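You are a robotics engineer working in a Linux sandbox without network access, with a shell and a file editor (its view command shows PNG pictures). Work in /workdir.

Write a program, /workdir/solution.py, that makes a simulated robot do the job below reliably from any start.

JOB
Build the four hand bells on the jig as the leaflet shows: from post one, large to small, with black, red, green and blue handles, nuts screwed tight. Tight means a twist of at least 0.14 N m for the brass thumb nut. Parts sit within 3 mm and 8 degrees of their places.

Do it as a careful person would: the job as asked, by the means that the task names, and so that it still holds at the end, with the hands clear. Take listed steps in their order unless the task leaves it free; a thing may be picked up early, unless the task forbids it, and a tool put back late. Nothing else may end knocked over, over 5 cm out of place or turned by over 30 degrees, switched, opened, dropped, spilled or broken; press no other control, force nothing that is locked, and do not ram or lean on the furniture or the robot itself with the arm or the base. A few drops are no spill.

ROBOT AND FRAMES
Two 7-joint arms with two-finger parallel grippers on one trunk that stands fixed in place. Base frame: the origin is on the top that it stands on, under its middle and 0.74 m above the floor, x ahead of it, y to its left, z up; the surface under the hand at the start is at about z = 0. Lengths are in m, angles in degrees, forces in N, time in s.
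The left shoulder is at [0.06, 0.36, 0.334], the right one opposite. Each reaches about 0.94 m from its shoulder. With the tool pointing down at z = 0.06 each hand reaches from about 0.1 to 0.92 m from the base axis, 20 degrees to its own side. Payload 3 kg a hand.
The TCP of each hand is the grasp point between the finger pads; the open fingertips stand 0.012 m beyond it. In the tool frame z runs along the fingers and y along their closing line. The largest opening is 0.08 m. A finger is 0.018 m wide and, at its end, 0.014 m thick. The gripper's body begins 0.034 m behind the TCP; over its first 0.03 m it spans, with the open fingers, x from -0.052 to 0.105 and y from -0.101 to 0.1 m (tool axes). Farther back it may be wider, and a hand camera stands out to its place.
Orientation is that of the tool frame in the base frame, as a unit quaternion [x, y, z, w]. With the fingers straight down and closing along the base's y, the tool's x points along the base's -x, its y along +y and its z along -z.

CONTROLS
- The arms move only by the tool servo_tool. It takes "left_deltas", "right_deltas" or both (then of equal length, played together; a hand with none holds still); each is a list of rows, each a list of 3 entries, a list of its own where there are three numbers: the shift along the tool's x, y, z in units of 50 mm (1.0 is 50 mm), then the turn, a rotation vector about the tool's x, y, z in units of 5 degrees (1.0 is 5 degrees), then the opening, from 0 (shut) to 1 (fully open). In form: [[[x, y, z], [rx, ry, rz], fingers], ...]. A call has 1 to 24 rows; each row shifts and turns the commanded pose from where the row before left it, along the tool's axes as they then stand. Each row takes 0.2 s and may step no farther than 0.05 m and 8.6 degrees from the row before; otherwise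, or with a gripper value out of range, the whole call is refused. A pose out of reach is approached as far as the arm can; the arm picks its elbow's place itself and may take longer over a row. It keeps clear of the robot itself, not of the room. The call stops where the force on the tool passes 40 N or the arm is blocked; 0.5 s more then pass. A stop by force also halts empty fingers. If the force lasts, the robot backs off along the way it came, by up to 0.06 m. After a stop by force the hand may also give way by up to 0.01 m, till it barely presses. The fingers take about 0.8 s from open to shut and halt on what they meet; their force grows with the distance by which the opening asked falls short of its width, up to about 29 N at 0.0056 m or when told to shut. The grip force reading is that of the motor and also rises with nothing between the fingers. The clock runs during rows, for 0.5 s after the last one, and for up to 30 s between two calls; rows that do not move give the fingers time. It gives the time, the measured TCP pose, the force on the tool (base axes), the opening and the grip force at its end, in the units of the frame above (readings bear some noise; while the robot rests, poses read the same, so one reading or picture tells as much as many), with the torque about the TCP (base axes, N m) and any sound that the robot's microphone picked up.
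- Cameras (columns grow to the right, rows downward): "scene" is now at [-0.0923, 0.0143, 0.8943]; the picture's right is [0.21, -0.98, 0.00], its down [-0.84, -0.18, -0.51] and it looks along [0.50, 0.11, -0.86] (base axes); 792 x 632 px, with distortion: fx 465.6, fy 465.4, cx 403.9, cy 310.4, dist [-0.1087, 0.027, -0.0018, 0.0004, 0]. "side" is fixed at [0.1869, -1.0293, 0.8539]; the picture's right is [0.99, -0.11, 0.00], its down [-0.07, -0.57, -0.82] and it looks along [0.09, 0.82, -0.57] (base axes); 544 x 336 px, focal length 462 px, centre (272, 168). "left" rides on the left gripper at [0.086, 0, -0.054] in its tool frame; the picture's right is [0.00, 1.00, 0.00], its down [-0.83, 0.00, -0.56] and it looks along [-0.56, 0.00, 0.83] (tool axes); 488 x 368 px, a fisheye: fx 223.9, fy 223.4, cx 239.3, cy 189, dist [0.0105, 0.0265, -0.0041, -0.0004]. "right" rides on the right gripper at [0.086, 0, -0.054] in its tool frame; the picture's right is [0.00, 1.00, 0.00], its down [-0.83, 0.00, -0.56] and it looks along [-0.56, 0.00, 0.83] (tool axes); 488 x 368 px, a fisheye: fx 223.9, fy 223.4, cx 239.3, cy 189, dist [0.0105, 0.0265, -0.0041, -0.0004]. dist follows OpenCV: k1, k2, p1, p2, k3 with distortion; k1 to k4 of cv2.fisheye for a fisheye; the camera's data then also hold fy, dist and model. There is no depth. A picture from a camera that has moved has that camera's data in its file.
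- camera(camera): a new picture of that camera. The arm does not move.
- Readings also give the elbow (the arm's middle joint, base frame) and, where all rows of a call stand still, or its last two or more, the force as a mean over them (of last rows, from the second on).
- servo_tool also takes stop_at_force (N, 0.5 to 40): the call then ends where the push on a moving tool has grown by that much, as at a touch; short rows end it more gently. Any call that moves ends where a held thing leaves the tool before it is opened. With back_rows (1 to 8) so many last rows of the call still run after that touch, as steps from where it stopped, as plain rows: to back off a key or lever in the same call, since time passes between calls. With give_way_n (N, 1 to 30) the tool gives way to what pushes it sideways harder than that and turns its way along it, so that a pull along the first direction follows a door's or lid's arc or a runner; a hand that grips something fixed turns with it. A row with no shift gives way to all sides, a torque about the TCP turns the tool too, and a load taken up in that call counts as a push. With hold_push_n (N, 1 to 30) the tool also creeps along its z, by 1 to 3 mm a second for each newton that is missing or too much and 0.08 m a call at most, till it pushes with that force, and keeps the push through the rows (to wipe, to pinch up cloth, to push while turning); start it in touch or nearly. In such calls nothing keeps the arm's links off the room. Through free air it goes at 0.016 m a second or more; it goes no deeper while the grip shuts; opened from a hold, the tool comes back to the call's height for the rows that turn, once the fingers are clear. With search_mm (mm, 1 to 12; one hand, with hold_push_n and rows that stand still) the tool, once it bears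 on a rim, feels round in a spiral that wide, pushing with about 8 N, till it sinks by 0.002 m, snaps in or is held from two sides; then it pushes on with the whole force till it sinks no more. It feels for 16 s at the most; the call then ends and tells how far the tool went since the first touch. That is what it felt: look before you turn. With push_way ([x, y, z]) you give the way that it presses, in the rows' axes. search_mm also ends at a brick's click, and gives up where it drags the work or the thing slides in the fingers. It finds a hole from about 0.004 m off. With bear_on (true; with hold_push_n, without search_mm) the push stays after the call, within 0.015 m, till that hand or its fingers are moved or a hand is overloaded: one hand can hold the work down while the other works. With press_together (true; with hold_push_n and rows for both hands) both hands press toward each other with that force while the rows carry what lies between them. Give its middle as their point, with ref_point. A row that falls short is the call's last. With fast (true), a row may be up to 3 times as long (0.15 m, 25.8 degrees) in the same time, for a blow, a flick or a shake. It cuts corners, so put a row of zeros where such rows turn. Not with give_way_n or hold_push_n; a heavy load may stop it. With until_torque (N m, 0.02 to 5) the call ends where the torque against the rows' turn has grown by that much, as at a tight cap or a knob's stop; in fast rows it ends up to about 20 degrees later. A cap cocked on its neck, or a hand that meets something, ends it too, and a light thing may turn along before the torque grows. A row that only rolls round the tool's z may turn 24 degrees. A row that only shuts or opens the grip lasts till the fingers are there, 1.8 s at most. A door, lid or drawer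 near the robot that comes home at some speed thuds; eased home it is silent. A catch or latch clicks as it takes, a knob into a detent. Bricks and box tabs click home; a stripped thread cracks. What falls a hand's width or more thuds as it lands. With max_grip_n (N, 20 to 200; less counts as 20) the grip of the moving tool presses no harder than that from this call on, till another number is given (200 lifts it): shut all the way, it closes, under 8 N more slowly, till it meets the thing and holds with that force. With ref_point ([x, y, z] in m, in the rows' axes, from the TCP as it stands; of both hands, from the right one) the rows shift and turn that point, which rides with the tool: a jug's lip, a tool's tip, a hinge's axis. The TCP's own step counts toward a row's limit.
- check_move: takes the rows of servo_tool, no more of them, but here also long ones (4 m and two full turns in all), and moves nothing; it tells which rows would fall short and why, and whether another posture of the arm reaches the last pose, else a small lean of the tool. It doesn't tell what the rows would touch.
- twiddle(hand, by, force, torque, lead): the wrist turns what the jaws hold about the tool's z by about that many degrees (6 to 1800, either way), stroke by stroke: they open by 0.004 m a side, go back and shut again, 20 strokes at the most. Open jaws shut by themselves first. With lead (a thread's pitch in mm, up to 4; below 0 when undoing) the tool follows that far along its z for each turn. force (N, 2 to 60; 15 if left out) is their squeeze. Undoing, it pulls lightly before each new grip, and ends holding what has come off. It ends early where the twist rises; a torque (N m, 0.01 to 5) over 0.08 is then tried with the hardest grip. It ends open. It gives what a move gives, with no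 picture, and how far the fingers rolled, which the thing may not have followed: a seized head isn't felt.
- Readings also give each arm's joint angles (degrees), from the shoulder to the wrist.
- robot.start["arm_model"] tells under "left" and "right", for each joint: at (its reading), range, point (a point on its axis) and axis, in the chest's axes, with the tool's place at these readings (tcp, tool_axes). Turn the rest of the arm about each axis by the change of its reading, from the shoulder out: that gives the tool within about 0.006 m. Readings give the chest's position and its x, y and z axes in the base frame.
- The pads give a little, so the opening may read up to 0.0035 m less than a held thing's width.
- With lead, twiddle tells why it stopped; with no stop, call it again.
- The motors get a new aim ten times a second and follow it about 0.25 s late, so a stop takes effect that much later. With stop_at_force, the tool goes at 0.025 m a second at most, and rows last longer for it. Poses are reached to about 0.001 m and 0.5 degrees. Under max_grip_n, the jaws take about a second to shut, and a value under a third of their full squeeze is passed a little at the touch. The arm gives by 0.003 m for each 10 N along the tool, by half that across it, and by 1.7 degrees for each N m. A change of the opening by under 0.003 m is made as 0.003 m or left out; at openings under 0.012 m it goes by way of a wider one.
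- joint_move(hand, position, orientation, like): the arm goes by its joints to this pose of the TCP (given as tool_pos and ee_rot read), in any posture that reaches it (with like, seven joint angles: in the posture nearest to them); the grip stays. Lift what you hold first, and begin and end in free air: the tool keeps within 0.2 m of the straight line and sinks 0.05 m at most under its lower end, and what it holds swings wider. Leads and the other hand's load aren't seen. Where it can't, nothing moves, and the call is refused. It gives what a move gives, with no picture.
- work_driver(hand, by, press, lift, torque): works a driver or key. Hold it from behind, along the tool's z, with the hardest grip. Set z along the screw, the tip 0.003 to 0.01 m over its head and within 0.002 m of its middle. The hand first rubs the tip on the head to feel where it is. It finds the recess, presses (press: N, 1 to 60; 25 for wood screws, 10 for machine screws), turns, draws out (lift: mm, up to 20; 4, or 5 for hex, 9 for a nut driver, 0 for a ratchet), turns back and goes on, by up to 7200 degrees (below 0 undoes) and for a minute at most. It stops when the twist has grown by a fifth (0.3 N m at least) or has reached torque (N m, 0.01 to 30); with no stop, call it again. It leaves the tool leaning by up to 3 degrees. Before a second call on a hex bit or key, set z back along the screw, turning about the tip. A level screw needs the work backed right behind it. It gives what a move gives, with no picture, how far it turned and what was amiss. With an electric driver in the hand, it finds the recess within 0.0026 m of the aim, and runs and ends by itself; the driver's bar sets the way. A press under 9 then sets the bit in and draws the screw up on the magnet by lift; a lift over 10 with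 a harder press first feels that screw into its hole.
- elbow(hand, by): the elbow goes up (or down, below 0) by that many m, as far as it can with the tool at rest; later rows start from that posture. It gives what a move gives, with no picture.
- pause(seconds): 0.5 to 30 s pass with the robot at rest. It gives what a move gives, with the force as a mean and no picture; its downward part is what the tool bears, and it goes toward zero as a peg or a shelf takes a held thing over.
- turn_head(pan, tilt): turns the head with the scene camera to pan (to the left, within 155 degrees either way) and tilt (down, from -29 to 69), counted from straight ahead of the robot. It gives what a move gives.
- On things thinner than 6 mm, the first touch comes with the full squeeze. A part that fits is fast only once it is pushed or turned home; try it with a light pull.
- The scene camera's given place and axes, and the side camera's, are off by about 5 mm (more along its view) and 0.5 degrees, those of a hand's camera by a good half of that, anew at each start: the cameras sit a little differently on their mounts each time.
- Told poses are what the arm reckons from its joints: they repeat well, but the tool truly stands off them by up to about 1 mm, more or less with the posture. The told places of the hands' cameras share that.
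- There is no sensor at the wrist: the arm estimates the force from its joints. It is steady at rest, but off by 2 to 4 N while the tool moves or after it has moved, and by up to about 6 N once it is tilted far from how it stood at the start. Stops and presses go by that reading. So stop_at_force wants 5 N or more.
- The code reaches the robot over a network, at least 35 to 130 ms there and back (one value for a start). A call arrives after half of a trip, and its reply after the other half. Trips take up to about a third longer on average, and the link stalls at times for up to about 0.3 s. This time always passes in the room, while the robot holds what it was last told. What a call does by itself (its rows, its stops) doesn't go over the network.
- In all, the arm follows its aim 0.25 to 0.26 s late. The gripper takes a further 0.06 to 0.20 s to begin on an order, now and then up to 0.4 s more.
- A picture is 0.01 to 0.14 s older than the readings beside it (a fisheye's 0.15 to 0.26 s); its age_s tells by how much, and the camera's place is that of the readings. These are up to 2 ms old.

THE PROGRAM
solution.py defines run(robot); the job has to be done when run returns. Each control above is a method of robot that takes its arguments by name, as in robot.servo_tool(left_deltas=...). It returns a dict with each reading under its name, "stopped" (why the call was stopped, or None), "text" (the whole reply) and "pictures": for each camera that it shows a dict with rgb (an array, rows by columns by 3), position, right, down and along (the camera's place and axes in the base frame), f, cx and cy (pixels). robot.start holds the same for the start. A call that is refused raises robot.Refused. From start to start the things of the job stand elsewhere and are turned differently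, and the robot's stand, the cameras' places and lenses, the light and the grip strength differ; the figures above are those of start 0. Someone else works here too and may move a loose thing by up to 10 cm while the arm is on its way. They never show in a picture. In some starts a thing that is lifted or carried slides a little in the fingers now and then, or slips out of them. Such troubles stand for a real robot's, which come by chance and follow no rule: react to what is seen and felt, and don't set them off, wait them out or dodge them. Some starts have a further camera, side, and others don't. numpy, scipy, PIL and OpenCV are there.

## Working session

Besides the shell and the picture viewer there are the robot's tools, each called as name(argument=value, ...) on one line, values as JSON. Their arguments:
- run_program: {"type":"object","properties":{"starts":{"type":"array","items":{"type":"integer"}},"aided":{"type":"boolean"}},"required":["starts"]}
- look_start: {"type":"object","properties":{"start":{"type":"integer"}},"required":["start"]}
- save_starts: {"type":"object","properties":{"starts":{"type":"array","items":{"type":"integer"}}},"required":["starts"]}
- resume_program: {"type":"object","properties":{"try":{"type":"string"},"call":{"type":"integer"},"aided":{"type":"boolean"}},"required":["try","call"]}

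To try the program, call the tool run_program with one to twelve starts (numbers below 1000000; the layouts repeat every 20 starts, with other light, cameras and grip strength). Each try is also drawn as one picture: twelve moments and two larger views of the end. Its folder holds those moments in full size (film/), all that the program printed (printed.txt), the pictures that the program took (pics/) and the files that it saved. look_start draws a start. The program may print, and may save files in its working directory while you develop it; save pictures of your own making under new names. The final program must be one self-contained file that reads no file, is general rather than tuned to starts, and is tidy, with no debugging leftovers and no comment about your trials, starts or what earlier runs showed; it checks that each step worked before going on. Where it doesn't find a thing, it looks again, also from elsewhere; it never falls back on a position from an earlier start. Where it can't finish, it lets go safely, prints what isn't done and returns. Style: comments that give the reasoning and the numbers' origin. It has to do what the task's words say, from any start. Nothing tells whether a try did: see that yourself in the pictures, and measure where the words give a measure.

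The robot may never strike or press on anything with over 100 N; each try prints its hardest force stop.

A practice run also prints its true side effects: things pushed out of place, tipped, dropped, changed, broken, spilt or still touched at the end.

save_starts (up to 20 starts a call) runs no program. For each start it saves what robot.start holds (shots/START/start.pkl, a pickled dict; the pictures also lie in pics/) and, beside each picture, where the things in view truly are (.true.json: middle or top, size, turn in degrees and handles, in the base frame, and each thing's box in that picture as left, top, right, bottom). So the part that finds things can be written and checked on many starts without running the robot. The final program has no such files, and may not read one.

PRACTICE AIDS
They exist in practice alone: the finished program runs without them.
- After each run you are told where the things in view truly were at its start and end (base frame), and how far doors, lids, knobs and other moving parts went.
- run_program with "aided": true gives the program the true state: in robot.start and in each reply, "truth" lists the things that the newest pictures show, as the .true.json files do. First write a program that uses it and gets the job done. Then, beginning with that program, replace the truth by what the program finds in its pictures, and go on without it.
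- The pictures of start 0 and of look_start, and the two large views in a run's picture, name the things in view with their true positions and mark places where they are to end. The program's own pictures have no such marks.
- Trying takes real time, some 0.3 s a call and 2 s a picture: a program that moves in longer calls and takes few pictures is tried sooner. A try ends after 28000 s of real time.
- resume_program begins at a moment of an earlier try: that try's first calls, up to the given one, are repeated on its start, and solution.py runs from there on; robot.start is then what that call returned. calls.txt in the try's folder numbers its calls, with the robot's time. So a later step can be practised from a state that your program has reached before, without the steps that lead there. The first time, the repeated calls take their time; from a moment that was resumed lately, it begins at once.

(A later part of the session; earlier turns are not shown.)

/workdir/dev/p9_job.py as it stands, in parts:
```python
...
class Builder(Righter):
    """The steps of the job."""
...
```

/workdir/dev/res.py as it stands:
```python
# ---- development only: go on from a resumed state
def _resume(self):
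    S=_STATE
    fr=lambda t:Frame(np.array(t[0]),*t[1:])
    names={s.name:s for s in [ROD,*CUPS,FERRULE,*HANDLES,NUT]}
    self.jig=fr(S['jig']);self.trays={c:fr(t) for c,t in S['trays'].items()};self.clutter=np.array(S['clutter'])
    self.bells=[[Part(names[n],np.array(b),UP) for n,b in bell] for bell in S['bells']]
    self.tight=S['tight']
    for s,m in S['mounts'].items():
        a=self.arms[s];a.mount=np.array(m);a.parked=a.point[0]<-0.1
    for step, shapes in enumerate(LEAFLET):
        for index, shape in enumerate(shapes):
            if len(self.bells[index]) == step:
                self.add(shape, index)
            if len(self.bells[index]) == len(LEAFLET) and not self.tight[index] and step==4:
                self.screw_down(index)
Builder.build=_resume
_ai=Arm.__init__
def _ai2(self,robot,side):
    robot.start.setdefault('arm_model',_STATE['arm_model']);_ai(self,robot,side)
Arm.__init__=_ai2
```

```bash
cd /workdir/dev; cat p6_bench.py p7_fit.py
```

```text
# ------------------------------------------------------------------ what is known of the table

TRAYS = {"felt": (CUP_TRAY_SIZE, HOLDERS), "card": (SMALL_TRAY_SIZE, PEGS)}
SMALL_PARTS = [FERRULE, *HANDLES, NUT]


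def nearer_side(point):
    return min(SHOULDER, key=lambda side: apart(point, SHOULDER[side]))


def tray_of(shape):
    return "card" if shape in SMALL_PARTS else "felt"


class Bench:
    """The two arms and all that the cameras have shown so far."""

    def __init__(self, robot):
        self.robot = robot
        self.arms = {side: Arm(robot, side) for side in SHOULDER}
        self.jig, self.trays, self.clutter = None, {}, np.zeros((0, 3))
        # The parts last seen in and around each tray, and those that were found or put elsewhere.
        self.loose = {place: [] for place in (*TRAYS, "astray")}
        self.bells = [[] for _ in range(4)]  # the parts on each post
        self.failed_parts = []  # one entry for each time that a loose part could not be picked up
        self.failed_grips = []  # likewise for the poses of a hand that led to nothing
        self.lost_at = {}  # for a shape: where such a part last slipped from the fingers

    def fittings(self):
        """The blocks of the trays' rims, holders and pegs, and of the jig's edges and posts."""
        jig, felt, card = self.jig, self.trays["felt"], self.trays["card"]
        posts = [block(post_top(jig, index), POST_TOP, 0, jig.yaw, POST_WIDTH, POST_WIDTH) for index in range(4)]
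        holders = [block(felt.point(*place, 0), HOLDER_TOP, 0, felt.yaw, HOLDER_WIDTH, HOLDER_WIDTH)
                   for place in HOLDERS]
        pegs = [block(card.point(*place, 0), PEG_TOP, 2.5 * MM) for place in PEGS]
        return [*rim_blocks(felt), *rim_blocks(card), *rim_blocks(jig, PLATE_TOP), *posts, *holders, *pegs]

    def blocks(self, spare=(), feeling=False):
        """Everything that the hand has to miss, but for the parts in `spare`. The head's picture places
        the clutter only to a centimetre, which is allowed for unless the hand is feeling its way down."""
        blocks = [*ROBOT_BLOCKS, WALL, *self.fittings(), block(self.jig.centre, PLATE_TOP, 0, self.jig.yaw, *JIG_SIZE)]
        allowance = 0 if feeling else 0.01 * LEAFLET_SLOPE
        blocks += [block(cell, min(cell[2] + allowance, LEAFLET_TOP), CLUTTER_CELL / 2) for cell in self.clutter]
        for parts in (*self.loose.values(), *self.bells):
            blocks += [piece for part in parts if part not in spare for piece in part_blocks(part)]
        return np.array(blocks)

    def masked(self, views, shape=None):
        """Views for finding a loose part: without the bells, and for a rod with less trust in the
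        fittings, whose long edges look like one."""
        views = [View(view.picture, view.mount) for view in views]
        for view in views:
            veil(view, [piece for bell in self.bells for part in bell for piece in part_blocks(part)], 0)
            veil(view, self.fittings() if shape is FALLEN_ROD else [], 0.5)
        return views

    def floor_under(self, point):
        """The height that a loose part rests at."""
        if self.jig.holds(point):
            return PLATE_TOP
        return TRAY_FLOOR if any(tray.holds(point, -RIM_WIDTH / 2) for tray in self.trays.values()) else 0.0

    def is_open(self, point):
        """Whether a loose part can be at a point: not within the clutter, the robot or the jig's posts.
        Seven cells of the clutter lie around a point inside it, and about half as many at its edge."""
        in_clutter = (np.linalg.norm(self.clutter[:, :2] - point[:2], axis=1) < 1.5 * CLUTTER_CELL).sum() > 5
        on_post = any(apart(point, post_top(self.jig, index)) < POST_WIDTH for index in range(4))
        return not in_clutter and not on_post and clearance(at(point, 0)[None], np.array([*ROBOT_BLOCKS, WALL])) >= 0

    def admits(self, part):
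        """Whether a loose part can be where it seems to be. The jig's shaded side looks like a black handle."""
        off_jig = clearance(part.middle[None], np.array(rim_blocks(self.jig, PLATE_TOP)))
        return self.is_open(part.middle) and off_jig > 0.6 * part.shape.radius_at(part.shape.height / 2)

    def remoteness(self, point):
        """How far a point lies outside the part of the table that the arms reach well. The table ends
        0.32 to the side of each tray's middle."""
        low, high = sorted(tray.centre[1] for tray in self.trays.values())
        return apart(point, np.clip(point[:2], (STAND_FRONT + 0.04, low - 0.24), (0.62, high + 0.24)))

    def rated(self, grip):
        """The grip, with less merit if its arm has to be fetched first, or if one like it has failed."""
        alike = sum(apart(grip.point, old.point) < 0.012 and abs(wrap(grip.yaw - old.yaw, 180)) < 25
                    for old in self.failed_grips)
        return replace(grip, merit=grip.merit - 20 * self.arms[grip.side].parked - 60 * alike ** 2)

    def park(self, arm):
        """Swings an arm back, clear of the other arm and of the head's view."""
        if not arm.parked:
            yaw = PARK_YAW[arm.side]
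            arm.go(at(SHOULDER[arm.side] + PARK_REACH * heading(yaw), TRAVEL_Z), hand_axes(yaw))
            arm.parked = True

    def take(self, side):
        """One arm works at a time, while the other is parked."""
        for arm in self.arms.values():
            if arm.side != side:
                self.park(arm)
        self.arms[side].parked = False
        return self.arms[side]

    def views_of(self, target, distance, ways, sides=tuple(SHOULDER)):
        """Yields a picture of a place for each way (yaw, lean) of seeing it that an open hand can get to."""
        for yaw, lean in ways:
            options = []
            for side, turn, pitch in product(sides, range(-60, 61, 15), range(0, 46, 9)):
                point, _ = viewpoint(target, distance, yaw + turn, lean, pitch)
                # The optical axis leans 34 degrees at pitch 0, and the middle of what the hand leaves
                # free of the picture is 18 degrees above it.
                off_centre = abs(lean + pitch - 16)
                merit = -abs(turn) - 2 * off_centre
                options.append(Grip(side, point, yaw + turn, pitch, FULL_OPENING, FULL_OPENING, merit))
            if pose := best_of(map(self.rated, options), self.blocks()):
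                arm = self.take(pose.side)
                arm.opening = FULL_OPENING
                try:
                    arm.go(pose.point, pose.axes)
                except Short:
                    self.failed_grips.append(pose)
                else:
                    yield arm.look()

    def overview(self, centre, distance=0.28):
        """Two pictures from above, from places apart, so that heights show and highlights move."""
        side = nearer_side(centre)
        radial = bearing(centre - SHOULDER[side])
        views = [view for way in (-1, 1) for view in self.views_of(
            at(centre + way * 0.04 * heading(radial + 90), 0), distance, [(radial + way * 25, 0)], [side])]
        if not views:
            raise Trouble(f"no hand gets a view of {np.round(centre, 2)}")
        return views

    def look_from_head(self):
        """Finds the jig, the trays and the clutter roughly, to about a centimetre."""
        for arm in self.arms.values():
            arm.move(np.array([min(arm.point[0], TRAVEL_X), arm.point[1], TRAVEL_Z]))
            self.park(arm)
        for pan, tilt in ((10, 66), (25, 60), (-10, 60)):
            self.robot.turn_head(pan=pan, tilt=tilt)
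            time.sleep(0.3)
            view = View(self.robot.camera(camera="scene")["pictures"]["scene"])
            middle = np.array([0.35, 0.1, 0])
            jig = find_frame(view, "jig", JIG_SIZE, PLATE_TOP, middle, 0.6)
            trays = {colour: find_frame(view, colour, size, TRAY_FLOOR, middle, 0.6)
                     for colour, (size, _) in TRAYS.items()}
            if jig and all(trays.values()):
                self.jig, self.trays, self.clutter = jig, trays, find_clutter(view, [jig, *trays.values()])
                return
        raise Trouble("the jig and its two trays are not in sight")

    def calibrate(self, colour):
        """Looks a tray over with the nearer hand, and finds how that hand's camera is mounted."""
        side = nearer_side(self.trays[colour].centre)
        arm, views = self.arms[side], []
        for distance in (0.34, 0.28, 0.31, 0.26):
            aimed_at = self.trays[colour].centre
            views += self.overview(aimed_at, distance)
            arm.mount, sharpness = fit_mount(views)
            latest = [View(view.picture, arm.mount) for view in views[-2:]]
            found = self.refit_tray(colour, latest) and apart(self.trays[colour].centre, aimed_at) < 0.03
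            log("calibrate", sharpness, found)
            if found and len(views) > 2 and sharpness > 0.6:
                self.stock(colour, latest)
                return
        raise Trouble(f"the {side} camera does not show the tray and its own fingers clearly")

    def refit_tray(self, colour, views):
        """Notes where views show a tray. Returns whether they do."""
        tray, strength = find_tray(views, colour, *TRAYS[colour], self.trays[colour].centre)
        log("tray", strength)
        if strength > 0.3:
            self.trays[colour] = tray
        return strength > 0.3

    def read_jig(self):
        """Looks at both long sides of the jig. The digits are on one, and run from left to right."""
        for distance in (0.19, 0.22):
            yaws = self.jig.yaw + 90, self.jig.yaw - 90
            views = [view for yaw in yaws for view in self.views_of(
                at(self.jig.centre - self.jig.width / 2 * heading(yaw), 0.012), distance, [(yaw, 30)])]
            if len(views) < 2:
                continue
            self.jig, strength = refit_frame(views, self.jig, jig_outline, 0.018)
            contrasts = [digit_contrast(view, self.jig) for view in views]
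            if strength > 0.35 and abs(contrasts[0] - contrasts[1]) > 0.12:
                if contrasts[1] > contrasts[0]:
                    self.jig = self.jig.reversed()
                return
        raise Trouble("the digits on the jig cannot be made out")

    def stock(self, colour, views, wanted=None):
        """Notes the parts that views show in and around a tray."""
        tray, placed = self.trays[colour], [part.shape for bell in self.bells for part in bell]
        shapes = [shape for shape in (CUPS if colour == "felt" else SMALL_PARTS)
                  if placed.count(shape) < (4 if shape in (FERRULE, NUT) else 1)]
        self.loose[colour] = find_parts(self.masked(views), shapes, wanted, tray.centre, self)
        if colour == "felt":
            self.loose[colour] += find_rods(views, tray)
        self.loose["astray"] = [part for part in self.loose["astray"] if part.shape is FALLEN_ROD or (
            apart(part.middle, tray.centre) > 0.15 and not any(map(part.overlaps, self.loose[colour])))]

    def forget(self, part):
        """Strikes a part off the lists, under whichever sighting of it."""
        self.loose = {place: [other for other in parts if not (other.shape is part.shape and other.overlaps(part))]
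                      for place, parts in self.loose.items()}

    def note(self, part):
        self.forget(part)
        self.loose["astray"].append(part)

    def strays(self, shape, place):
        """The parts of a shape around a place that have not been seen by their tray."""
        views = self.overview(place, 0.26)
        known = [part for parts in self.loose.values() for part in parts]
        if shape is ROD:
            # A collar cannot lie inside another part.
            return [rod for rod in find_fallen_rods(self.masked(views, FALLEN_ROD), self)
                    if not any(apart(rod.base + SHANK_LENGTH * rod.axis, other.middle) < other.shape.radius + 5 * MM
                               or (other.shape is FALLEN_ROD and rod.overlaps(other)) for other in known)]
        return [part for part in find_parts(self.masked(views), [shape], shape, place, self)
                if not any(map(part.overlaps, known))]

    def sightings(self, shape):
        """Yields lists of the loose parts of a shape: first those by their tray, then any others on the table."""
        colour = tray_of(shape)
        views = self.overview(self.trays[colour].centre)
        self.refit_tray(colour, views)
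        self.stock(colour, views, shape)
        yield [part for part in self.loose[colour] if part.shape is shape]
        yield [part for part in self.loose["astray"] if part.shape.name == shape.name]
        home = self.lost_at.get(shape.name, self.trays[colour].centre)
        low, high = sorted(tray.centre[1] for tray in self.trays.values())
        places = [np.array([x, y, 0]) for x in (0.24, 0.46) for y in np.linspace(low - 0.2, high + 0.2, 6)]
        for place in [home] + sorted(places, key=lambda place: apart(place, home)):
            try:
                parts = self.strays(shape, place)
            except Trouble as trouble:
                print(trouble)
            else:
                self.loose["astray"] += parts
                yield parts

    def look_closely(self, part):
        """A loose part as three near views show it, or None if they do not."""
        radial = bearing(part.middle - SHOULDER[nearer_side(part.middle)])
        views = list(self.views_of(part.middle, 0.17, [(radial, 0), (radial + 90, 28), (radial - 90, 28)]))
        seen, fit = fit_pose(self.masked(views, part.shape), part, self, True) if views else (part, 0)
        log("closely", len(views), part, seen, fit)
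        self.forget(part)
        if fit < least_fit(part.shape) or not self.admits(seen):
            return None
        self.note(seen)
        return seen

    def failures_at(self, part):
        return sum(apart(part.middle, old.middle) < 0.008 and old.shape is part.shape for old in self.failed_parts)
# ------------------------------------------------------------- taking parts and putting them on

ROD_TIP = POST_TOP + ROD.height
CUP_TOP = 0.075  # every cup hangs by its crown on the rod's collar
NUT_START = 5.5 * MM  # how far a nut slips onto the rod before its thread takes
PALM_ROOM = 0.027  # how far a rod may come up between the fingers; the palm is 0.034 behind the TCP
FLOOR_GAP = 1.5 * MM  # the tool stands up to 1 mm off its told place
PLAY = 0.012  # how much wider than a part the fingers open, where there is room
# Offsets (forward, sideways) in mm to try when a part does not go on. Forward comes first, since
# a picture tells distance less well than direction. A bore finds the rod from about 1.3 mm off.
PECKS = [(0, 0), (1.4, 0), (-1.4, 0), (0.6, 1.3), (-0.6, -1.3), (-0.6, 1.3), (0.6, -1.3),
         (2.9, 0), (-2.9, 0), (2.1, 1.4), (-2.1, -1.4), (-2.1, 1.4), (2.1, -1.4), (0, 0)]
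TWISTS = (6, -6, 13, -13)  # a square shank goes into its socket when it is turned right to about 4 degrees


def grip_height(shape):
    """Where a part is taken, from its base: where it is widest and straight-sided."""
    if shape in CUPS:
        return shape.height - 0.014
    return {ROD: 0.059, FALLEN_ROD: 0.045, FERRULE: 0.005, NUT: 0.0055}.get(shape, 0.040)


def home_height(shape):
    """Where a part's base comes to rest on the bell; for the nut, before it is screwed down."""
    if shape in CUPS:
        return CUP_TOP - shape.height
    return {ROD: POST_TOP, FERRULE: CUP_TOP, NUT: ROD_TIP - NUT_START}.get(shape, CUP_TOP + FERRULE.height)


def entry_height(shape):
    """Where a part's base is when it meets the post's top or the rod's tip."""
    if shape in CUPS:
        return ROD_TIP - shape.height + 3 * MM
    return POST_TOP + SHANK_LENGTH if shape is ROD else ROD_TIP


def feeling_depths(shape):
    """How deep to feel, and from which depth on a part is surely in. A shank can jam in the chamfer, a
    nut stops at its thread, and the others can catch where the rod thickens, 8 to 10 mm down."""
    if shape in (ROD, FALLEN_ROD):
        return SHANK_LENGTH + 0.5 * MM, 8 * MM
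    return (NUT_START + 2 * MM, NUT_START - 2 * MM) if shape is NUT else (9 * MM, 7 * MM)


def pinched(part):
    """A part in tool axes, once the closing fingers have centred it and laid it along or across their pads."""
    if abs(part.axis[1]) > 0.95:
        return part.moved([0, -part.middle[1], 0])
    axis, height = unit(part.axis * [1, 0, 1]), -part.base @ part.axis
    return Part(part.shape, (part.base + height * part.axis) * [1, 0, 1] - height * axis, axis)


def hover(grip, top):
    """Where the hand looks from at a thing's top: that then lies straight ahead of the fingers,
    and in the clear over them in the picture."""
    rise = max(0.055, 0.08 - top[2])
    return top + rise * (UP + math.tan(math.radians(grip.pitch)) * heading(grip.yaw))


class Fitter(Bench):
    """Takes standing parts and puts them on the posts."""

    def __init__(self, robot):
        super().__init__(robot)
        self.grip, self.held = None, None  # the last grip, and the part in it in tool axes

    def standing_grip(self, part, index=None, spare=()):
        """The best grip on a standing part; with a post's index, one from which it can be put on that post."""
        height = grip_height(part.shape)
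        width = 2 * part.shape.radius_at(height)
        options = []
        for side, yaw, pitch in product(SHOULDER, range(0, 360, 15), (0, 15, 30, 45, -15, -25)):
            point = part.base + max(height, finger_drop(pitch) + FLOOR_GAP) * UP
            # Beside a rim or a neighbour the fingers open less, or take the part off their middle (mm).
            for play, shift in ((12, 0), (6, 0), (8, 3), (8, -3)):
                options.append(Grip(side, point + shift * MM * heading(yaw), yaw, pitch, width, width + play * MM,
                                    merit=play - 4 * abs(shift) - 0.4 * abs(pitch)))
        blocks = self.blocks([part, *spare], feeling=True)

        def workable(grip):
            above = hover(grip, part.top)
            sight = np.linspace(part.top, above + grip.axes @ CAMERA_IN_TOOL, 20)
            return (clearance(sight[1:], blocks) > 4 * MM and best_of([replace(grip, point=above)], blocks)
                    and (index is None or self.placing(grip, part.seen_from(grip.point, grip.axes), index)))

        return best_of(map(self.rated, options), blocks, workable)

    def pick_standing(self, part, grip):
        """Looks at a standing part once more from just above it, and takes it."""
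        arm = self.take(grip.side)
        arm.opening = grip.opening
        arm.go(hover(grip, part.top), grip.axes)
        log("hover", grip)
        seen = recognise(arm.look(), part, 6 * MM)
        if seen is None:
            raise Trouble(f"the {part.shape.name} is not where it was seen")
        self.close_on(seen, replace(grip, point=grip.point + seen.base - part.base))

    def close_on(self, part, grip):
        """Comes straight down round a part, takes it and lifts it."""
        arm = self.arms[grip.side]
        arm.set_fingers(grip.opening)
        arm.move(at(grip.point, arm.point[2]))
        if not arm.lower_to(grip.point[2]):
            raise Trouble(f"the hand met something on its way down to the {part.shape.name}")
        self.grip, self.held = grip, pinched(part.seen_from(arm.reached, grip.axes))
        gap = arm.squeeze(grip.width)
        log("gap", part, gap, grip)
        if gap > grip.width + 2.5 * MM and not part.upright:
            # It has stayed askew, which will do for laying it down elsewhere.
            self.grip, self.held = replace(grip, width=gap), part.seen_from(arm.reached, grip.axes)
        # The pads give, so the gap may read 3.5 mm short.
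        if not -3.5 * MM < gap - self.grip.width < 2.5 * MM:
            self.let_go(grip.opening)
            raise Trouble(f"the fingers closed to {gap / MM:.1f} mm on the {part.shape.name}")
        self.forget(part)
        arm.rise()
        self.check_hold()

    def holding(self):
        return self.arms[self.grip.side].reading("finger_gap") > max(self.grip.width - 5 * MM, 2 * MM)

    def check_hold(self):
        if not self.holding():
            raise Trouble(f"the {self.held.shape.name} slipped out of the fingers")

    def let_go(self, opening=None):
        self.arms[self.grip.side].set_fingers(opening or self.grip.width + PLAY)
        self.held = None

    def put_back(self):
        """Returns the held part to where it was taken from."""
        arm = self.arms[self.grip.side]
        arm.go(self.grip.point + (0.06 + ROD_HANG) * UP, self.grip.axes)
        arm.lower_to(self.grip.point[2])
        self.note(self.held.carried(self.grip.point, self.grip.axes))
        self.let_go()
        arm.rise()

    def axis_of(self, index):
        """The top of the post, or the tip of the rod in it, as last seen."""
        bell = self.bells[index]
        return at(bell[0].base, ROD_TIP) if bell else post_top(self.jig, index)

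    def placing(self, grip, held, index):
        """The hand's best pose for letting a held part go on a post; None if there is none."""
        if held.shape is ROD:
            # The rod's square shank stands square to its tray, and has to be square to the jig.
            z, yaws = POST_TOP, grip.yaw + self.jig.yaw - self.trays["felt"].yaw + np.arange(0, 360, 90)
        else:
            z, yaws = max(home_height(held.shape), ROD_TIP - PALM_ROOM + (grip.axes @ held.base)[2]), range(0, 360, 15)
        # Looking across the jig, the camera has the plain table behind the rod.
        options = [replace(grip, point=at(self.axis_of(index), z) - hand_axes(yaw, grip.pitch) @ held.base, yaw=yaw,
                           opening=grip.width + PLAY, merit=15 * abs(math.sin(math.radians(yaw - self.jig.yaw))))
                   for yaw in yaws]
        return best_of(map(self.rated, options), self.blocks(self.bells[index]),
                       lambda pose: reach_merit(replace(pose, point=self.aiming_point(pose, held, index))) > -math.inf)

    def aiming_point(self, pose, held, index):
        """The hand's place for a look at the post or rod: the held part is above and beyond it."""
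        above = self.axis_of(index) + (0.015 + (ROD_HANG if held.shape is ROD else 0)) * UP
        return above + (held.shape.radius + 0.012) * heading(pose.yaw) - pose.axes @ held.base

    def aim(self, view, index):
        """Where a view shows the post's top or the rod's tip."""
        bell, expected = self.bells[index], self.axis_of(index)
        if bell:
            shift, strength = fit_tip(view, bell, expected)
        else:
            shift, strength = fit_shift([(view, post_outline(self.jig, index))], 6 * MM)
        log("aim", index, expected, shift, strength)
        if strength < 0.25:
            raise Trouble(f"post {index + 1} is not where it was seen")
        if not bell and socket_covered([view], expected + shift):
            raise Trouble(f"something covers the socket of post {index + 1}")
        return expected + shift

    def feel_on(self, pose, entry):
        """Feels around the hand's place `entry` till the held part goes in or on, and lets go of it at the
        height of `pose`."""
        arm, shape = self.arms[pose.side], self.held.shape
        rod = shape in (ROD, FALLEN_ROD)
        # A socket's chamfer and a cup's crown lead in from farther off than a plain bore does.
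        scale = (1.6 if rod or shape in CUPS else 1.0) * MM
        depth, enough = feeling_depths(shape)
        tries = [(*offset, 0) for offset in PECKS]
        tries[3:3] = [(0, 0, twist) for twist in TWISTS if rod]
        meets, above = entry[2], 8 * MM + rod * (ROD_HANG - SHANK_LENGTH)
        arm.move(at(entry, arm.point[2]))
        for forward, sideways, twist in tries:
            axes = hand_axes(pose.yaw + twist, pose.pitch)
            offset = scale * (forward * heading(pose.yaw) + sideways * heading(pose.yaw + 90))
            arm.centre_on(at(entry + offset + (pose.axes - axes) @ self.held.base, meets + above), axes)
            arm.lower_to(meets - depth, step=2 * MM)
            self.check_hold()
            log("peck", forward, sideways, twist, (arm.reached - entry), arm.reading("finger_gap"))
            if arm.reached[2] < meets - enough:
                break
            # A part that has slid down in the fingers meets the rod early. A rod's clapper does so too.
            meets = meets if rod else max(meets, arm.reached[2])
            arm.move(at(arm.point, meets + above))
        else:
            raise Trouble(f"the {shape.name} does not go in place")
        if not rod and arm.reached[2] > pose.point[2] + 1 * MM:
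            arm.lower_to(pose.point[2] - 0.5 * MM)
        log("down", arm.reached - pose.point)
        self.let_go()

    def put_on(self, index):
        """Puts the held part into the post or onto its rod, letting go of it as low as the palm allows."""
        arm, held = self.arms[self.grip.side], self.held
        pose = self.placing(self.grip, held, index)
        if pose is None:
            raise Trouble(f"the hand finds no room over post {index + 1}")
        log("pose", pose)
        with noting_failure(self.failed_grips, pose):
            arm.go(self.aiming_point(pose, held, index), pose.axes)
            self.check_hold()
            target = self.aim(arm.look(), index)
            self.feel_on(pose, at(target, entry_height(held.shape)) - pose.axes @ held.base)
        above = hover(pose, at(target, ROD_TIP + (NUT.height if held.shape is NUT else 0)))
        arm.move(at(arm.point, above[2]))
        arm.move(above)
        if not self.confirm(held.shape, index, arm.look()):
            raise Trouble(f"the {held.shape.name} does not show on post {index + 1}")

    def confirm(self, shape, index, view):
        """Whether a view shows a part in its place on a bell; if so, it is noted there."""
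        expected = Part(shape, at(self.axis_of(index), home_height(shape)), UP)
        seen = recognise(view, expected, 6 * MM if shape is ROD else 3 * MM)
        if seen:
            self.bells[index].append(seen)
        return seen is not None

    def inspect(self, shape, index):
        """Looks at a post from two more sides for a part that may have gone on it unseen."""
        target = at(self.axis_of(index), home_height(shape) + shape.height / 2)
        views = self.views_of(target, 0.17, [(self.jig.yaw + turn, 25) for turn in (90, -90)])
        return any(self.confirm(shape, index, view) for view in views)
```

```bash
cd /workdir/dev; cat p8_right.py p9_job.py
```

```text
# ---------------------------------------------------- parts that lie, lean or are hemmed in

PAD_REACH = 7 * MM  # the pads end 9.4 mm beyond the TCP, and have to pass a round part's widest line


def righting(held):
    """The hand's pitch that brings a held part most nearly upright, and the tilt that remains. The pitch
    is limited by where the hand's camera or its back meets the floor; a rod's shank must also face the camera."""
    limits = (-62, -45) if held.shape is FALLEN_ROD else (-45, 60) if grip_height(held.shape) > 0.03 else (-30, 45)
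    pitch = np.clip(math.degrees(math.atan2(held.axis[0], -held.axis[2])), *limits)
    return pitch, held.carried(np.zeros(3), hand_axes(0, pitch)).tilt


def safe_tilt(shape):
    """A part let go at this tilt falls back on its base: two thirds of the angle at which it would tip.
    The slender handle gets less, and a rod has to go straight into a holder."""
    if shape is FALLEN_ROD:
        return 2
    return 6 if shape in HANDLES else 2 / 3 * math.degrees(math.atan2(shape.profile[0, 1], 0.45 * shape.height))


def lying_holds(part):
    """Yields the ways to close on a part that does not stand: the hand's yaw, the point between the
    fingers, how far (mm) that is from the usual place, the span that they have to straddle, and the
    sine of their skew. Fingers that close askew mostly turn a part till it lies along their pads."""
    shape, surface, usual = part.shape, part.surface(), grip_height(part.shape)
    rod = shape is FALLEN_ROD
    for turn, off_mark in product(range(0, 360, 15), (0, -10, -19, 10, 20, 30) if rod else (0,)):
        yaw = bearing(part.axis) + turn
        across = heading(yaw + 90)
        skew = abs(part.axis @ across)
        height = usual + off_mark * MM if rod else np.interp(skew, (0.2, 1), (usual, shape.height / 2))
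        centre = part.base + height * part.axis
        between = (surface - centre)[abs((surface - centre) @ heading(yaw)) < FINGER_HALF_WIDTH + 1 * MM] @ across
        yield yaw, centre + (between.min() + between.max()) / 2 * across, off_mark, np.ptp(between), skew


def lying_grips(part, floor, side):
    """Yields an arm's grips on a part that does not stand. Those from which it can be stood up have the most merit."""
    shape = part.shape
    thickness = 2 * shape.radius_at(grip_height(shape))
    for yaw, centre, off_mark, span, skew in lying_holds(part):
        square = skew < 0.2
        width = thickness if square else min(thickness, shape.height)
        for pitch, extra in product((45, 35, 25, 12, 0, -12, -22, -30) if square else (0, 20, 40, -20), (0, 5, 10)):
            # The hand draws back along its fingers till they clear the floor, or (by some extra mm) a rim as well.
            axes, too_low = hand_axes(yaw, pitch), max(0, floor + FLOOR_GAP + finger_drop(pitch) - centre[2])
            back = too_low / math.cos(math.radians(pitch)) + extra * MM
            if extra and back > PAD_REACH:
                continue
            point = centre - back * axes[:, 2]
            tilt = righting(pinched(part.seen_from(point, axes)))[1]
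            rights = square and tilt <= safe_tilt(shape) and off_mark > -15
            # A grip across the part or from end to end is surer than one in between.
            awkward = 4 * back / MM + abs(pitch) + 20 * skew + 120 * skew * math.sqrt(max(0, 1 - skew ** 2))
            merit = (200 - 2 * tilt - 100 * skew - 8 * extra if rights else -awkward) - abs(off_mark)
            for play, shift in ((12, 0), (7, 0), (20, 0), (8, 3), (8, -3)):
                if span + play * MM <= FULL_OPENING:
                    yield Grip(side, point + shift * MM * heading(yaw), yaw, pitch, width, span + play * MM,
                               merit - abs(play - 12) - 3 * abs(shift), rights)


def pushes(part, floor, way):
    """Yields poses of the shut fingers just behind a part, as low as the floor or a rim lets them."""
    surface, ahead, itself = part.surface(), unit(way), np.array(part_blocks(part))
    crest = surface[:, 2].max()
    lows = [low + FLOOR_GAP for low in (floor, RIM_TOP, PLATE_TOP) if low + 7 * MM < crest]
    for side, turn, pitch, low in product(SHOULDER, range(0, 360, 90), (0, 15, 30, 45, -15, -25), lows):
        axes = hand_axes(bearing(way) + turn, pitch)
        point = at(part.middle - FINGERTIP * axes[:, 2], low + finger_drop(pitch))
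        fingers = point + finger_points(0, 0) @ axes.T
        point -= ((fingers[fingers[:, 2] < crest] @ ahead).max() - (surface @ ahead).min() + 3 * MM) * ahead
        if clearance(point + HAND_BODY @ axes.T, itself) > 4 * MM:
            # Side by side, the two fingers make a broader face than the back of one.
            merit = -8 * low / MM - abs(pitch) - 10 * (turn % 180 > 0)
            yield Grip(side, point, bearing(way) + turn, pitch, 0, 0, merit)


def presses(part):
    """Yields poses of the shut fingers on a part's top."""
    surface = part.surface()
    crest = surface[surface[:, 2] > surface[:, 2].max() - 0.3 * MM].mean(0)
    for side, yaw, pitch in product(SHOULDER, range(0, 360, 15), (0, 15, 30, 45, -15, -30)):
        # Pitched fingers press with the edge of their tips.
        point = crest - hand_axes(yaw, pitch) @ [-FINGER_HALF_WIDTH * np.sign(pitch), 0, FINGERTIP]
        for shift, turn in [(0, 0), *product((3, 6), (90, 270) if pitch else range(0, 360, 90))]:
            yield Grip(side, point + shift * MM * heading(yaw + turn), yaw, pitch, 0, 0, -2 * abs(pitch) - 3 * shift)


class Righter(Fitter):
    """Gets parts to where they stand free."""

    def lying_grip(self, part, spare=(), must_right=False):
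        """The best grip on a part that does not stand: if there is room, one from which it can be stood up."""
        # Only the nearer arm reaches the rods' holders.
        sides = [nearer_side(self.trays["felt"].centre)] if part.shape is FALLEN_ROD else SHOULDER
        options = [self.rated(grip) for side in sides for grip in lying_grips(part, self.floor_under(part.middle), side)
                   if grip.rights or not must_right]
        itself = np.array(part_blocks(part))

        def passes(grip):
            hand = np.vstack([HAND_BODY, finger_points(grip.opening, grip.opening)])
            return clearance(grip.point + hand @ grip.axes.T, itself) > 1.5 * MM

        return best_of(options, self.blocks([part, *spare], feeling=True), passes)

    def stand_up(self, part, grip):
        """Turns a lying part upright, or first lays it where there is room for that."""
        into_holder = part.shape is FALLEN_ROD and grip.rights
        if into_holder:
            self.sight_holders()
        self.take(grip.side).go(grip.point + 0.07 * UP, grip.axes)
        self.close_on(part, grip)
        if into_holder and (pose := self.holder_pose(range(0, 360, 15))):
            self.rehouse(pose)
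        else:
            self.set_down()

    def free_spots(self, blocks):
        """Some places on the floor for the held part, each with its merit."""
        shape, shoulder = self.held.shape, SHOULDER[self.grip.side]
        home = self.trays[tray_of(shape)].centre

        def merit(spot):
            room = min(clearance(spot[None], blocks) - shape.radius, 0.035) + elbow_room(spot, blocks)
            # An arm works most freely from 0.4 to 0.7 from its shoulder.
            return 2000 * (room - 0.1 * apart(spot, home) - 0.3 * max(0, abs(apart(spot, shoulder) - 0.55) - 0.15))

        spots = []
        for spot in sorted(level_grid(home, 0.36, 0.015).reshape(-1, 3), key=merit, reverse=True):
            if not self.remoteness(spot) and self.is_open(spot) and all(apart(spot, other) > 0.025 for other in spots):
                spots.append(at(spot, self.floor_under(spot)))
        return [(spot, merit(spot)) for spot in spots[:24]]

    def set_down(self, keep_free=()):
        """Puts the held part on a free spot: upright if the hand can turn it so far, else lying with
        its top away from the arm, which is how it is stood up most easily."""
        grip, held, shape = self.grip, self.held, self.held.shape
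        arm, blocks = self.arms[grip.side], np.vstack([self.blocks(), *keep_free])
        tilts = {pitch: held.carried(np.zeros(3), hand_axes(0, pitch)).tilt for pitch in range(-50, 66, 5)}
        upright = [pitch for pitch in tilts if tilts[pitch] <= safe_tilt(shape) and shape is not FALLEN_ROD]
        at_rest = 90 + math.degrees(shape.dip)
        flat = min(range(-45, 46, 5), key=lambda pitch: abs(tilts[pitch] - at_rest) + 0.1 * abs(pitch))
        options = []
        for (spot, merit), yaw, pitch in product(self.free_spots(blocks), range(0, 360, 20), [flat, *upright]):
            part = held.carried(np.zeros(3), hand_axes(yaw, pitch))
            off_line = abs(wrap(bearing(part.axis) - bearing(spot - SHOULDER[grip.side])))
            lift = max(-part.hoops()[..., 2].min(), finger_drop(pitch) + 0.5 * MM) + 0.5 * MM
            options.append(replace(grip, point=spot + lift * UP - at(part.middle, 0), yaw=yaw, pitch=pitch,
                                   opening=grip.width + PLAY,
                                   merit=merit + (300 - 3 * part.tilt if pitch in upright else -off_line)))

        def leads_on(pose):
            part = held.carried(pose.point, pose.axes)
            return (clearance(part.hoops().reshape(-1, 3), blocks) > 3 * MM
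                    and (pose.pitch in upright or self.lying_grip(part, must_right=True)))

        pose = best_of(map(self.rated, options), blocks, leads_on)
        log("set_down", pose, held.carried(pose.point, pose.axes) if pose else None)
        if pose is None:
            raise Trouble(f"there is no room to put the {shape.name} down")
        with noting_failure(self.failed_grips, pose):
            arm.go(pose.point + 0.05 * UP, pose.axes)
        self.check_hold()
        arm.lower_to(pose.point[2], step=3 * MM)
        self.let_go()
        self.note(held.carried(pose.point, pose.axes))
        arm.move(arm.point + 0.06 * UP)

    def sight_holders(self):
        """Corrects the place of the rods' holders from a near view."""
        tray = self.trays["felt"]
        middle = tray.point(HOLDERS[0][0], 0, HOLDER_TOP)
        for view in self.views_of(middle, 0.18, [(bearing(middle - SHOULDER[nearer_side(middle)]), 0)]):
            self.trays["felt"] = refit_frame([view], tray, holders_outline, 4.5 * MM)[0]

    def holder_pose(self, yaws):
        """The hand's best pose for the held rod standing in an empty holder; None if there is none."""
        pitch = righting(self.held)[0]
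        tops = [self.trays["felt"].point(*place, HOLDER_TOP) for place in HOLDERS]
        empty = [top for top in tops if all(apart(top, other.base) > 0.01 for other in self.loose["felt"])]
        options = [replace(self.grip, point=top - SHANK_LENGTH * UP - hand_axes(yaw, pitch) @ self.held.base,
                           yaw=yaw, pitch=pitch, merit=0.0) for top, yaw in product(empty, yaws)]
        return best_of(map(self.rated, options), self.blocks())

    def rehouse(self, pose):
        """Puts the held rod back into a holder, from which it can be taken like the others."""
        arm = self.arms[pose.side]
        arm.go(at(pose.point, 0.2), pose.axes)
        self.check_hold()
        expected = self.held.carried(arm.reached, pose.axes).base
        base, yaw = fit_shank(arm.look(), expected)
        log("shank", pose, base - expected, yaw)
        self.held = self.held.moved(pose.axes.T @ (base - expected))
        pose = self.holder_pose(pose.yaw + self.trays["felt"].yaw - yaw + np.arange(0, 360, 90))
        log("pose", pose)
        if pose is None:
            raise Trouble("the hand finds no room over the holders")
        with noting_failure(self.failed_grips, pose):
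            arm.go(pose.point + 0.06 * UP, pose.axes)
            self.feel_on(pose, pose.point + SHANK_LENGTH * UP)
        arm.rise()

    def ways_out(self, part):
        """The level shifts that bring a part into more room without meeting anything, the best first."""
        blocks = self.blocks([part])
        footprint = part.hoops().reshape(-1, 3) * [1, 1, 0] + (self.floor_under(part.middle) + 2 * MM) * UP
        now, gains = min(0, clearance(footprint, blocks)), []
        for length, yaw in product((0.02, 0.03, 0.04), range(0, 360, 15)):
            way = length * heading(yaw)
            rooms = [clearance(footprint + share * way, blocks) for share in np.linspace(0.1, 1, 10)]
            inward = self.remoteness(part.middle) - self.remoteness(part.middle + way)
            if min(rooms) > now - 0.5 * MM and rooms[-1] > now and inward >= 0:
                gains.append((way, rooms[-1] + elbow_room(part.middle + way, blocks) + inward))
        return [way for way, _ in sorted(gains, key=score_of, reverse=True)]

    def nudge(self, part):
        """Slides a part that no grip gets at toward more room: pushed from the side if the fingertips
        can get low enough there, else pressed on from above. Returns whether they can get at it."""
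        blocks, ways = self.blocks([part], feeling=True), self.ways_out(part)
        lengthwise = [way for way in ways if abs(unit(way) @ part.axis) > 0.9]  # crosswise, it rolls from under them
        for pressing, way in [*product([False], ways), *product([True], lengthwise[:3] + ways[:3])]:
            poses = presses(part) if pressing else pushes(part, self.floor_under(part.middle), way)
            start = best_of(map(self.rated, poses), blocks, lambda pose: all(
                best_of([replace(pose, point=pose.point + share * way)], blocks) for share in (0.35, 0.7, 1)))
            if start:
                break
        else:
            return False
        log("nudge", part, way, pressing, start)
        arm = self.take(start.side)
        arm.opening = 0
        self.failed_grips.append(start)  # if another nudge is needed here, this one was no good
        arm.go(start.point + 0.06 * UP, start.axes)
        touched = not arm.lower_to(start.point[2] - 4 * MM * pressing, step=3 * MM)
        if touched != pressing:
            raise Trouble(f"the fingertips did not come down by the {part.shape.name} as planned")
        # The parts weigh under a newton, so either force is ample and still gentle.
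        arm.shove(way, **({"hold_push_n": 5} if pressing else {"stop_at_force": 12}))
        log("nudged", arm.reached - start.point, arm.reading("ft_force"))
        self.forget(part)
        self.note(part.moved(way))
        arm.shove(0.02 * UP)
        return True

    def grip_on(self, part, index, spare=()):
        return self.standing_grip(part, index, spare) if part.upright else self.lying_grip(part, spare)

    def take_up(self, part, grip):
        """Picks a standing part up, or stands a lying one up. A failure counts against part and grip."""
        with noting_failure(self.failed_parts, part), noting_failure(self.failed_grips, grip):
            (self.pick_standing if part.upright else self.stand_up)(part, grip)

    def make_room(self, part, index):
        """Moves a cup or handle away that keeps the hand from a part. Returns whether there was one."""
        near = sorted((other for parts in self.loose.values() for other in parts
                       if other is not part and other.upright and other.shape in CUPS + HANDLES
                       and apart(other.middle, part.middle) < 0.16),
                      key=lambda other: apart(other.middle, part.middle))
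        if not near or not self.grip_on(part, index, near):
            return False
        for other in sorted(near, key=lambda other: not self.grip_on(part, index, [other])):
            if grip := self.standing_grip(other):
                log("make_room", other, grip)
                self.take_up(other, grip)
                self.set_down([block(part.middle, 0.03, 0.11)])  # out of the palm's way, which reaches 0.103
                return True
        return False
# ------------------------------------------------------------------------------------- the job

# The leaflet's steps in order, each for posts one to four.
LEAFLET = [[ROD] * 4, CUPS, [FERRULE] * 4, HANDLES, [NUT] * 4]
THREAD_PITCH_MM = 0.8  # the rod is 5 mm thick, with the standard thread
NUT_TURN = 2160  # a nut bears on the handle after six turns
NUT_TORQUE = 0.2  # N m; well over the 0.14 asked for, and under what makes the pads slip


class Builder(Righter):
    """The steps of the job."""

    def __init__(self, robot):
        super().__init__(robot)
        self.turned, self.tight = [0] * 4, [False] * 4  # how far each nut has been turned, and to what end

    def turning_grip(self, index):
        """A grip from straight above on the nut on a rod. A stroke of twiddle rolls the hand by up to 90
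        degrees each way, and by less where the robot is in its own way; the more, the better."""
        point, width = self.bells[index][-1].base + 0.011 * UP, 2 * NUT.radius
        blocks = self.blocks(self.bells[index])
        grips = [Grip(side, point, yaw, 0, width, width + PLAY) for side, yaw in product(SHOULDER, range(0, 360, 15))]
        free = {(grip.side, grip.yaw) for grip in grips if best_of([grip], blocks)}
        for grip in grips:
            grip.merit = 2 * min((abs(turn) for turn in range(-105, 106, 15)
                                  if (grip.side, (grip.yaw + turn) % 360) not in free), default=120)
        if grip := best_of(map(self.rated, grips), blocks):
            return grip
        raise Trouble(f"no hand can turn the nut on post {index + 1}")

    def tighten(self, index, grip):
        """Screws the nut on a rod down on the handle."""
        arm, nut = self.take(grip.side), self.bells[index][-1]
        arm.opening = grip.opening
        arm.go(hover(grip, nut.top), grip.axes)
        log("hover", grip)
        seen = recognise(arm.look(), nut, 4 * MM)
        if seen is None:
            raise Trouble(f"the nut does not show on post {index + 1}")
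        arm.move(at(seen.base, arm.point[2]))
        if not arm.lower_to(grip.point[2]):
            raise Trouble(f"a finger met the nut on post {index + 1}")
        limit, ending = self.turned[index] + 1.5 * NUT_TURN, None
        while self.turned[index] < limit and not ending:
            arm.reply = self.robot.twiddle(hand=arm.side, by=900, lead=THREAD_PITCH_MM, torque=NUT_TORQUE)
            self.turned[index] += arm.reply["fingers rolled"]
            ending = arm.reply["stopped"] or (arm.reply["fingers rolled"] < 10 and "the hand does not turn")
            log("twiddle", index, self.turned[index], arm.reached, arm.reading("torque"), arm.reading("finger_gap"))
        # A twist that rises long before the nut can be down means that it binds, not that it is tight.
        self.tight[index] = "rose to the torque asked for" in str(ending) and self.turned[index] > 0.7 * NUT_TURN
        arm.take_stock()
        arm.set_fingers(grip.opening)
        arm.move(axes=grip.axes)  # the way up is known to be free at this yaw
        arm.rise()
        if not self.tight[index]:
            raise Trouble(f"the nut on post {index + 1} did not get tight: {ending or 'it goes on turning'}")

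    def screw_down(self, index):
        for _ in range(4):
            try:
                grip = self.turning_grip(index)
                with noting_failure(self.failed_grips, grip):
                    self.tighten(index, grip)
            except Trouble as trouble:
                self.recover(trouble)
            if self.tight[index]:
                return

    def fetch(self, shape, index):
        """Gets a standing part into a hand. One that lies is stood up, and one that is hemmed in is
        given room; it then has to be fetched anew."""
        for count, parts in enumerate(self.sightings(shape)):
            hemmed_in = []
            log("sighted", count, *parts)
            for part in sorted(parts, key=lambda part: (self.failures_at(part), not part.upright)):
                if self.failures_at(part) >= 5:
                    continue
                plain = part.shape is ROD or (count == 0 and part.upright and not self.failures_at(part))
                seen = part if plain else self.look_closely(part)
                if seen is None:
                    self.failed_parts += [part] * 3  # a likeness that fails twice is passed over from then on
                    continue
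                grip = self.grip_on(seen, index)
                log("chosen", seen, grip)
                if grip:
                    return self.take_up(seen, grip)
                hemmed_in.append(seen)
            for part in hemmed_in:
                self.failed_parts.append(part)
                if self.make_room(part, index) or (part.shape is not ROD and self.nudge(part)):
                    return
        raise Missing(f"no {shape.name} is to be seen within reach")

    def recover(self, trouble=None):
        """Lifts the hands clear after a step went wrong, and notes if a held part is gone."""
        if trouble:
            print(f"Setback: {trouble}")
        for arm in self.arms.values():
            with suppress(Trouble):
                arm.rise()
        if self.held and not self.holding():
            self.lost_at[self.held.shape.name] = at(self.arms[self.grip.side].point, 0)
            self.held = None

    def add(self, shape, index):
        """Puts a part on its post, with new looks and other grips after each setback."""
        tries_left, doubtful, searches = 0, False, 0
        for _ in range(24):
            try:
                if self.held and tries_left:
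                    tries_left -= 1
                    return self.put_on(index)
                if self.held:
                    self.put_back()
                if doubtful and self.inspect(shape, index):
                    return
                tries_left, doubtful = 0, False
                self.fetch(shape, index)
                tries_left = 3
            except Trouble as trouble:
                self.recover(trouble)
                # A part that left the fingers over its post may have gone on it.
                doubtful |= any(apart(arm.point, self.axis_of(index)) < 0.08 for arm in self.arms.values())
                searches += isinstance(trouble, Missing)
                if searches == 2:
                    break
        if self.held:
            self.put_back()

    def build(self):
        """Finds the fixtures, then follows the leaflet. A bell that lacks a part gets no further ones."""
        self.look_from_head()
        for colour in TRAYS:
            self.calibrate(colour)
        self.read_jig()
        for step, shapes in enumerate(LEAFLET):
            for index, shape in enumerate(shapes):
                if len(self.bells[index]) == step:
                    self.add(shape, index)
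                if len(self.bells[index]) == len(LEAFLET):
                    self.screw_down(index)

    def leave(self):
        """Frees both hands and takes them away from the work."""
        self.recover()
        if self.held:
            self.put_back()
        for arm in self.arms.values():
            self.park(arm)

    def undone(self):
        """Yields what is still to do, in words."""
        for index, bell in enumerate(self.bells):
            lacking = [shapes[index].name for shapes in LEAFLET[len(bell):]]
            if lacking:
                yield f"bell {index + 1} lacks: {', '.join(lacking)}"
            elif not self.tight[index]:
                yield f"the nut of bell {index + 1} is not tight"


def run(robot):
    builder = Builder(robot)
    for stage in (builder.build, builder.leave):
        try:
            stage()
        except (Trouble, robot.Refused) as trouble:
            print(f"Stopped: {trouble}")
    undone = list(builder.undone())
    print("Not done: " + "; ".join(undone) if undone else "All four bells are built and their nuts are tight.")
```

```bash
cd /workdir/dev; cat mkres.py; cat extra.py; cat lg2.sh; ls /workdir /workdir/runs 2>/dev/null | tail -40; ./lg2.sh 038_start38 160 | awk '{c=substr($1,2)+0; if (c>440 && c<520) print}'
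```

```text
"""usage: mkres.py run call [ntight] -> builds solution.py to go on from there"""
from rep import *
import sys,subprocess
d,call=sys.argv[1],int(sys.argv[2])
b=replay(d,call)
fr=lambda f:[f.centre.round(5).tolist(),float(f.yaw),f.length,f.width]
nt=sum(1 for l in open(f'/workdir/runs/{d}/log.txt') if 'STOP twiddle' in l and int(l.split()[0][1:])<=call)
am=b.robot.start['arm_model']
S=dict(jig=fr(b.jig),trays={c:fr(t) for c,t in b.trays.items()},clutter=b.clutter.round(4).tolist(),bells=[[(p.shape.name,p.base.round(5).tolist()) for p in bell] for bell in b.bells],
  tight=[i<nt for i in range(4)],mounts={s:a.mount.tolist() for s,a in b.arms.items()},arm_model=am)
open('state.py','w').write('_STATE='+repr(S)+'\n')
subprocess.run(['./mk.sh','dbg.py','state.py','res.py',*sys.argv[3:]])
sys.stdout.write(f"{[len(x) for x in b.bells]} {S['tight']}\n")
_CAP[0]=260
_i=Builder.__init__
def _i2(self,r):
    _i(self,r);self.lost_at["red handle"]=np.array([0.2,0,0])
Builder.__init__=_i2
#!/bin/bash
grep -av "STOP.*touch\|stock\|tray\|socket\|calibrate\|mounts\|recognise\|hover\| aim \|SOUND\| down \| pose <\|sighted . *$" /workdir/runs/$1/log.txt | sed 's/\.[0-9]\([,)]\)/\1/g; s/; trying again//' | cut -c1-${2:-140}
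020_start0
021_start0
022_start0
023_start0
023_start14
023_start16
024_start1
024_start2
025_start4
026_start0
027_start0
028_start0
029_start13
029_start14
029_start7
030_start14
031_start14
032_start13
032_start14
032_start7
033_start7
034_start21
034_start22
034_start33
034_start34
035_start23
035_start24
035_start25
035_start26
035_start28
036_start25
037_start29
037_start30
037_start31
037_start32
038_start35
038_start37
038_start38
038_start39
039_start37
c441 p68 peck 0 0 0 (-0,-0,-8) 0.0175
c455 p71 sighted 0 ferrule@(397,-226,6)
c455 p71 chosen ferrule@(397,-226,6) <r (397,-223,21) y270 p15 o8 m57>
c464 p72 gap ferrule@(398,-224,6) 0.0175 <r (398,-221,21) y270 p15 o8 m57>
c467 p72 STOP joint_move stopped (right hand): the held thing left the tool; the commanded pose
c467 p72 PRINT Setback: the right arm was stopped: stopped (right hand): the held thing left the tool; the commanded pose is now the measured one
c475 p74 sighted 0 ferrule@(493,-62,8)ax-1/90
c479 p75 closely 1 ferrule@(493,-62,8)ax-1/90 ferrule@(493,-61,8)ax-1/90 0.5954
c479 p75 chosen ferrule@(493,-61,8)ax-1/90 None
c479 p75 nudge ferrule@(493,-61,8)ax-1/90 (-26,-15,0) True <l (498,-55,32) y195 p30 o0 m-59>
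c492 p75 nudged (-21,-13,-8) [-0, -2, 0.6]
c509 p77 sighted 0 ferrule@(498,-68,0)
c513 p78 closely 1 ferrule@(498,-68,0) ferrule@(497,-67,0) 0.6232
c513 p78 chosen ferrule@(497,-67,0) None
c513 p78 sighted 1 ferrule@(467,-76,8)ax-1/90 ferrule@(497,-67,0)
```

```bash
cd /workdir/dev; cat > extra.py <<'E'
_CAP[0]=240
_i=Builder.__init__
def _i2(self,r):
    _i(self,r);self.lost_at["ferrule"]=np.array([0.42,-0.12,0])
Builder.__init__=_i2
E
python mkres.py 038_start38 468 extra.py; sed -n 462,474p /workdir/runs/038_start38/calls.txt | cut -c1-150
```

```text
[3, 3, 3, 2] [False, False, False, False]
462 686.8 s servo_tool
463 689.8 s servo_tool
464 691.6 s servo_tool
465 693.7 s servo_tool
466 695.8 s joint_move
467 697.0 s joint_move
468 698.5 s servo_tool
469 700.6 s joint_move
470 701.6 s servo_tool
471 702.0 s camera
472 703.0 s servo_tool
473 704.3 s joint_move
474 705.2 s servo_tool
```

resume_program(try="038_start38", call=468, aided=true)

```text
start 38: the program ran to its end; ended at 1031 s after 241 calls; force stops 0; side effects: hand ferrule3 is still touched; picture: runs/040_start38/film.png
truly, at the start (base frame, m): hand bell jig middle [0.26, 0.201, 0.035], turned 85.0 degrees; clapper rod middle [0.43, 0.57, 0.078], turned -90.0 degrees; bell cup middle [0.35, 0.447, 0.031], turned 90.0 degrees; copper ferrule middle [0.351, -0.034, 0.011], turned -141.0 degrees; black bell handle middle [0.307, -0.117, 0.032], turned 85.0 degrees; clapper rod middle [0.43, 0.52, 0.078], turned -90.0 degrees; bell cup middle [0.26, 0.543, 0.029], turned 90.0 degrees; copper ferrule middle [0.345, -0.081, 0.011], turned 19.0 degrees; red bell handle middle [0.257, -0.249, 0.026], turned -84.0 degrees; clapper rod middle [0.43, 0.47, 0.078], turned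 -90.0 degrees; bell cup middle [0.332, 0.576, 0.027], turned 90.0 degrees; copper ferrule middle [0.363, -0.154, 0.011], turned -177.0 degrees; green bell handle middle [0.377, -0.186, 0.032], turned 174.0 degrees; clapper rod middle [0.43, 0.42, 0.078], turned -90.0 degrees; bell cup middle [0.247, 0.442, 0.025], turned -27.0 degrees; copper ferrule middle [0.399, -0.225, 0.011], turned 175.0 degrees
truly, at the end (base frame, m): hand bell jig middle [0.26, 0.201, 0.035], turned 85.0 degrees; clapper rod middle [0.27, 0.318, 0.102], turned -95.0 degrees; bell cup middle [0.25, 0.084, 0.051], turned 45.0 degrees; copper ferrule middle [0.251, 0.085, 0.08], turned 146.0 degrees; black bell handle middle [0.307, -0.117, 0.032], turned 85.0 degrees; clapper rod middle [0.263, 0.24, 0.102], turned -5.0 degrees; bell cup middle [0.256, 0.163, 0.053], turned 16.0 degrees; copper ferrule middle [0.257, 0.163, 0.08], turned -15.0 degrees; red bell handle middle [0.257, -0.249, 0.026], turned -84.0 degrees; clapper rod middle [0.257, 0.163, 0.102], turned -5.0 degrees; bell cup middle [0.263, 0.239, 0.055], turned -60.0 degrees; copper ferrule middle [0.262, 0.239, 0.08], turned 133.0 degrees; green bell handle middle [0.377, -0.186, 0.032], turned 174.0 degrees; clapper rod middle [0.25, 0.084, 0.102], turned -5.0 degrees; bell cup middle [0.27, 0.318, 0.057], turned -28.0 degrees; copper ferrule middle [0.271, 0.317, 0.171], turned 47.0 degrees
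Setback: the ferrule does not go in place
Setback: the ferrule does not go in place
Setback: the ferrule does not go in place
CALL CAP
```

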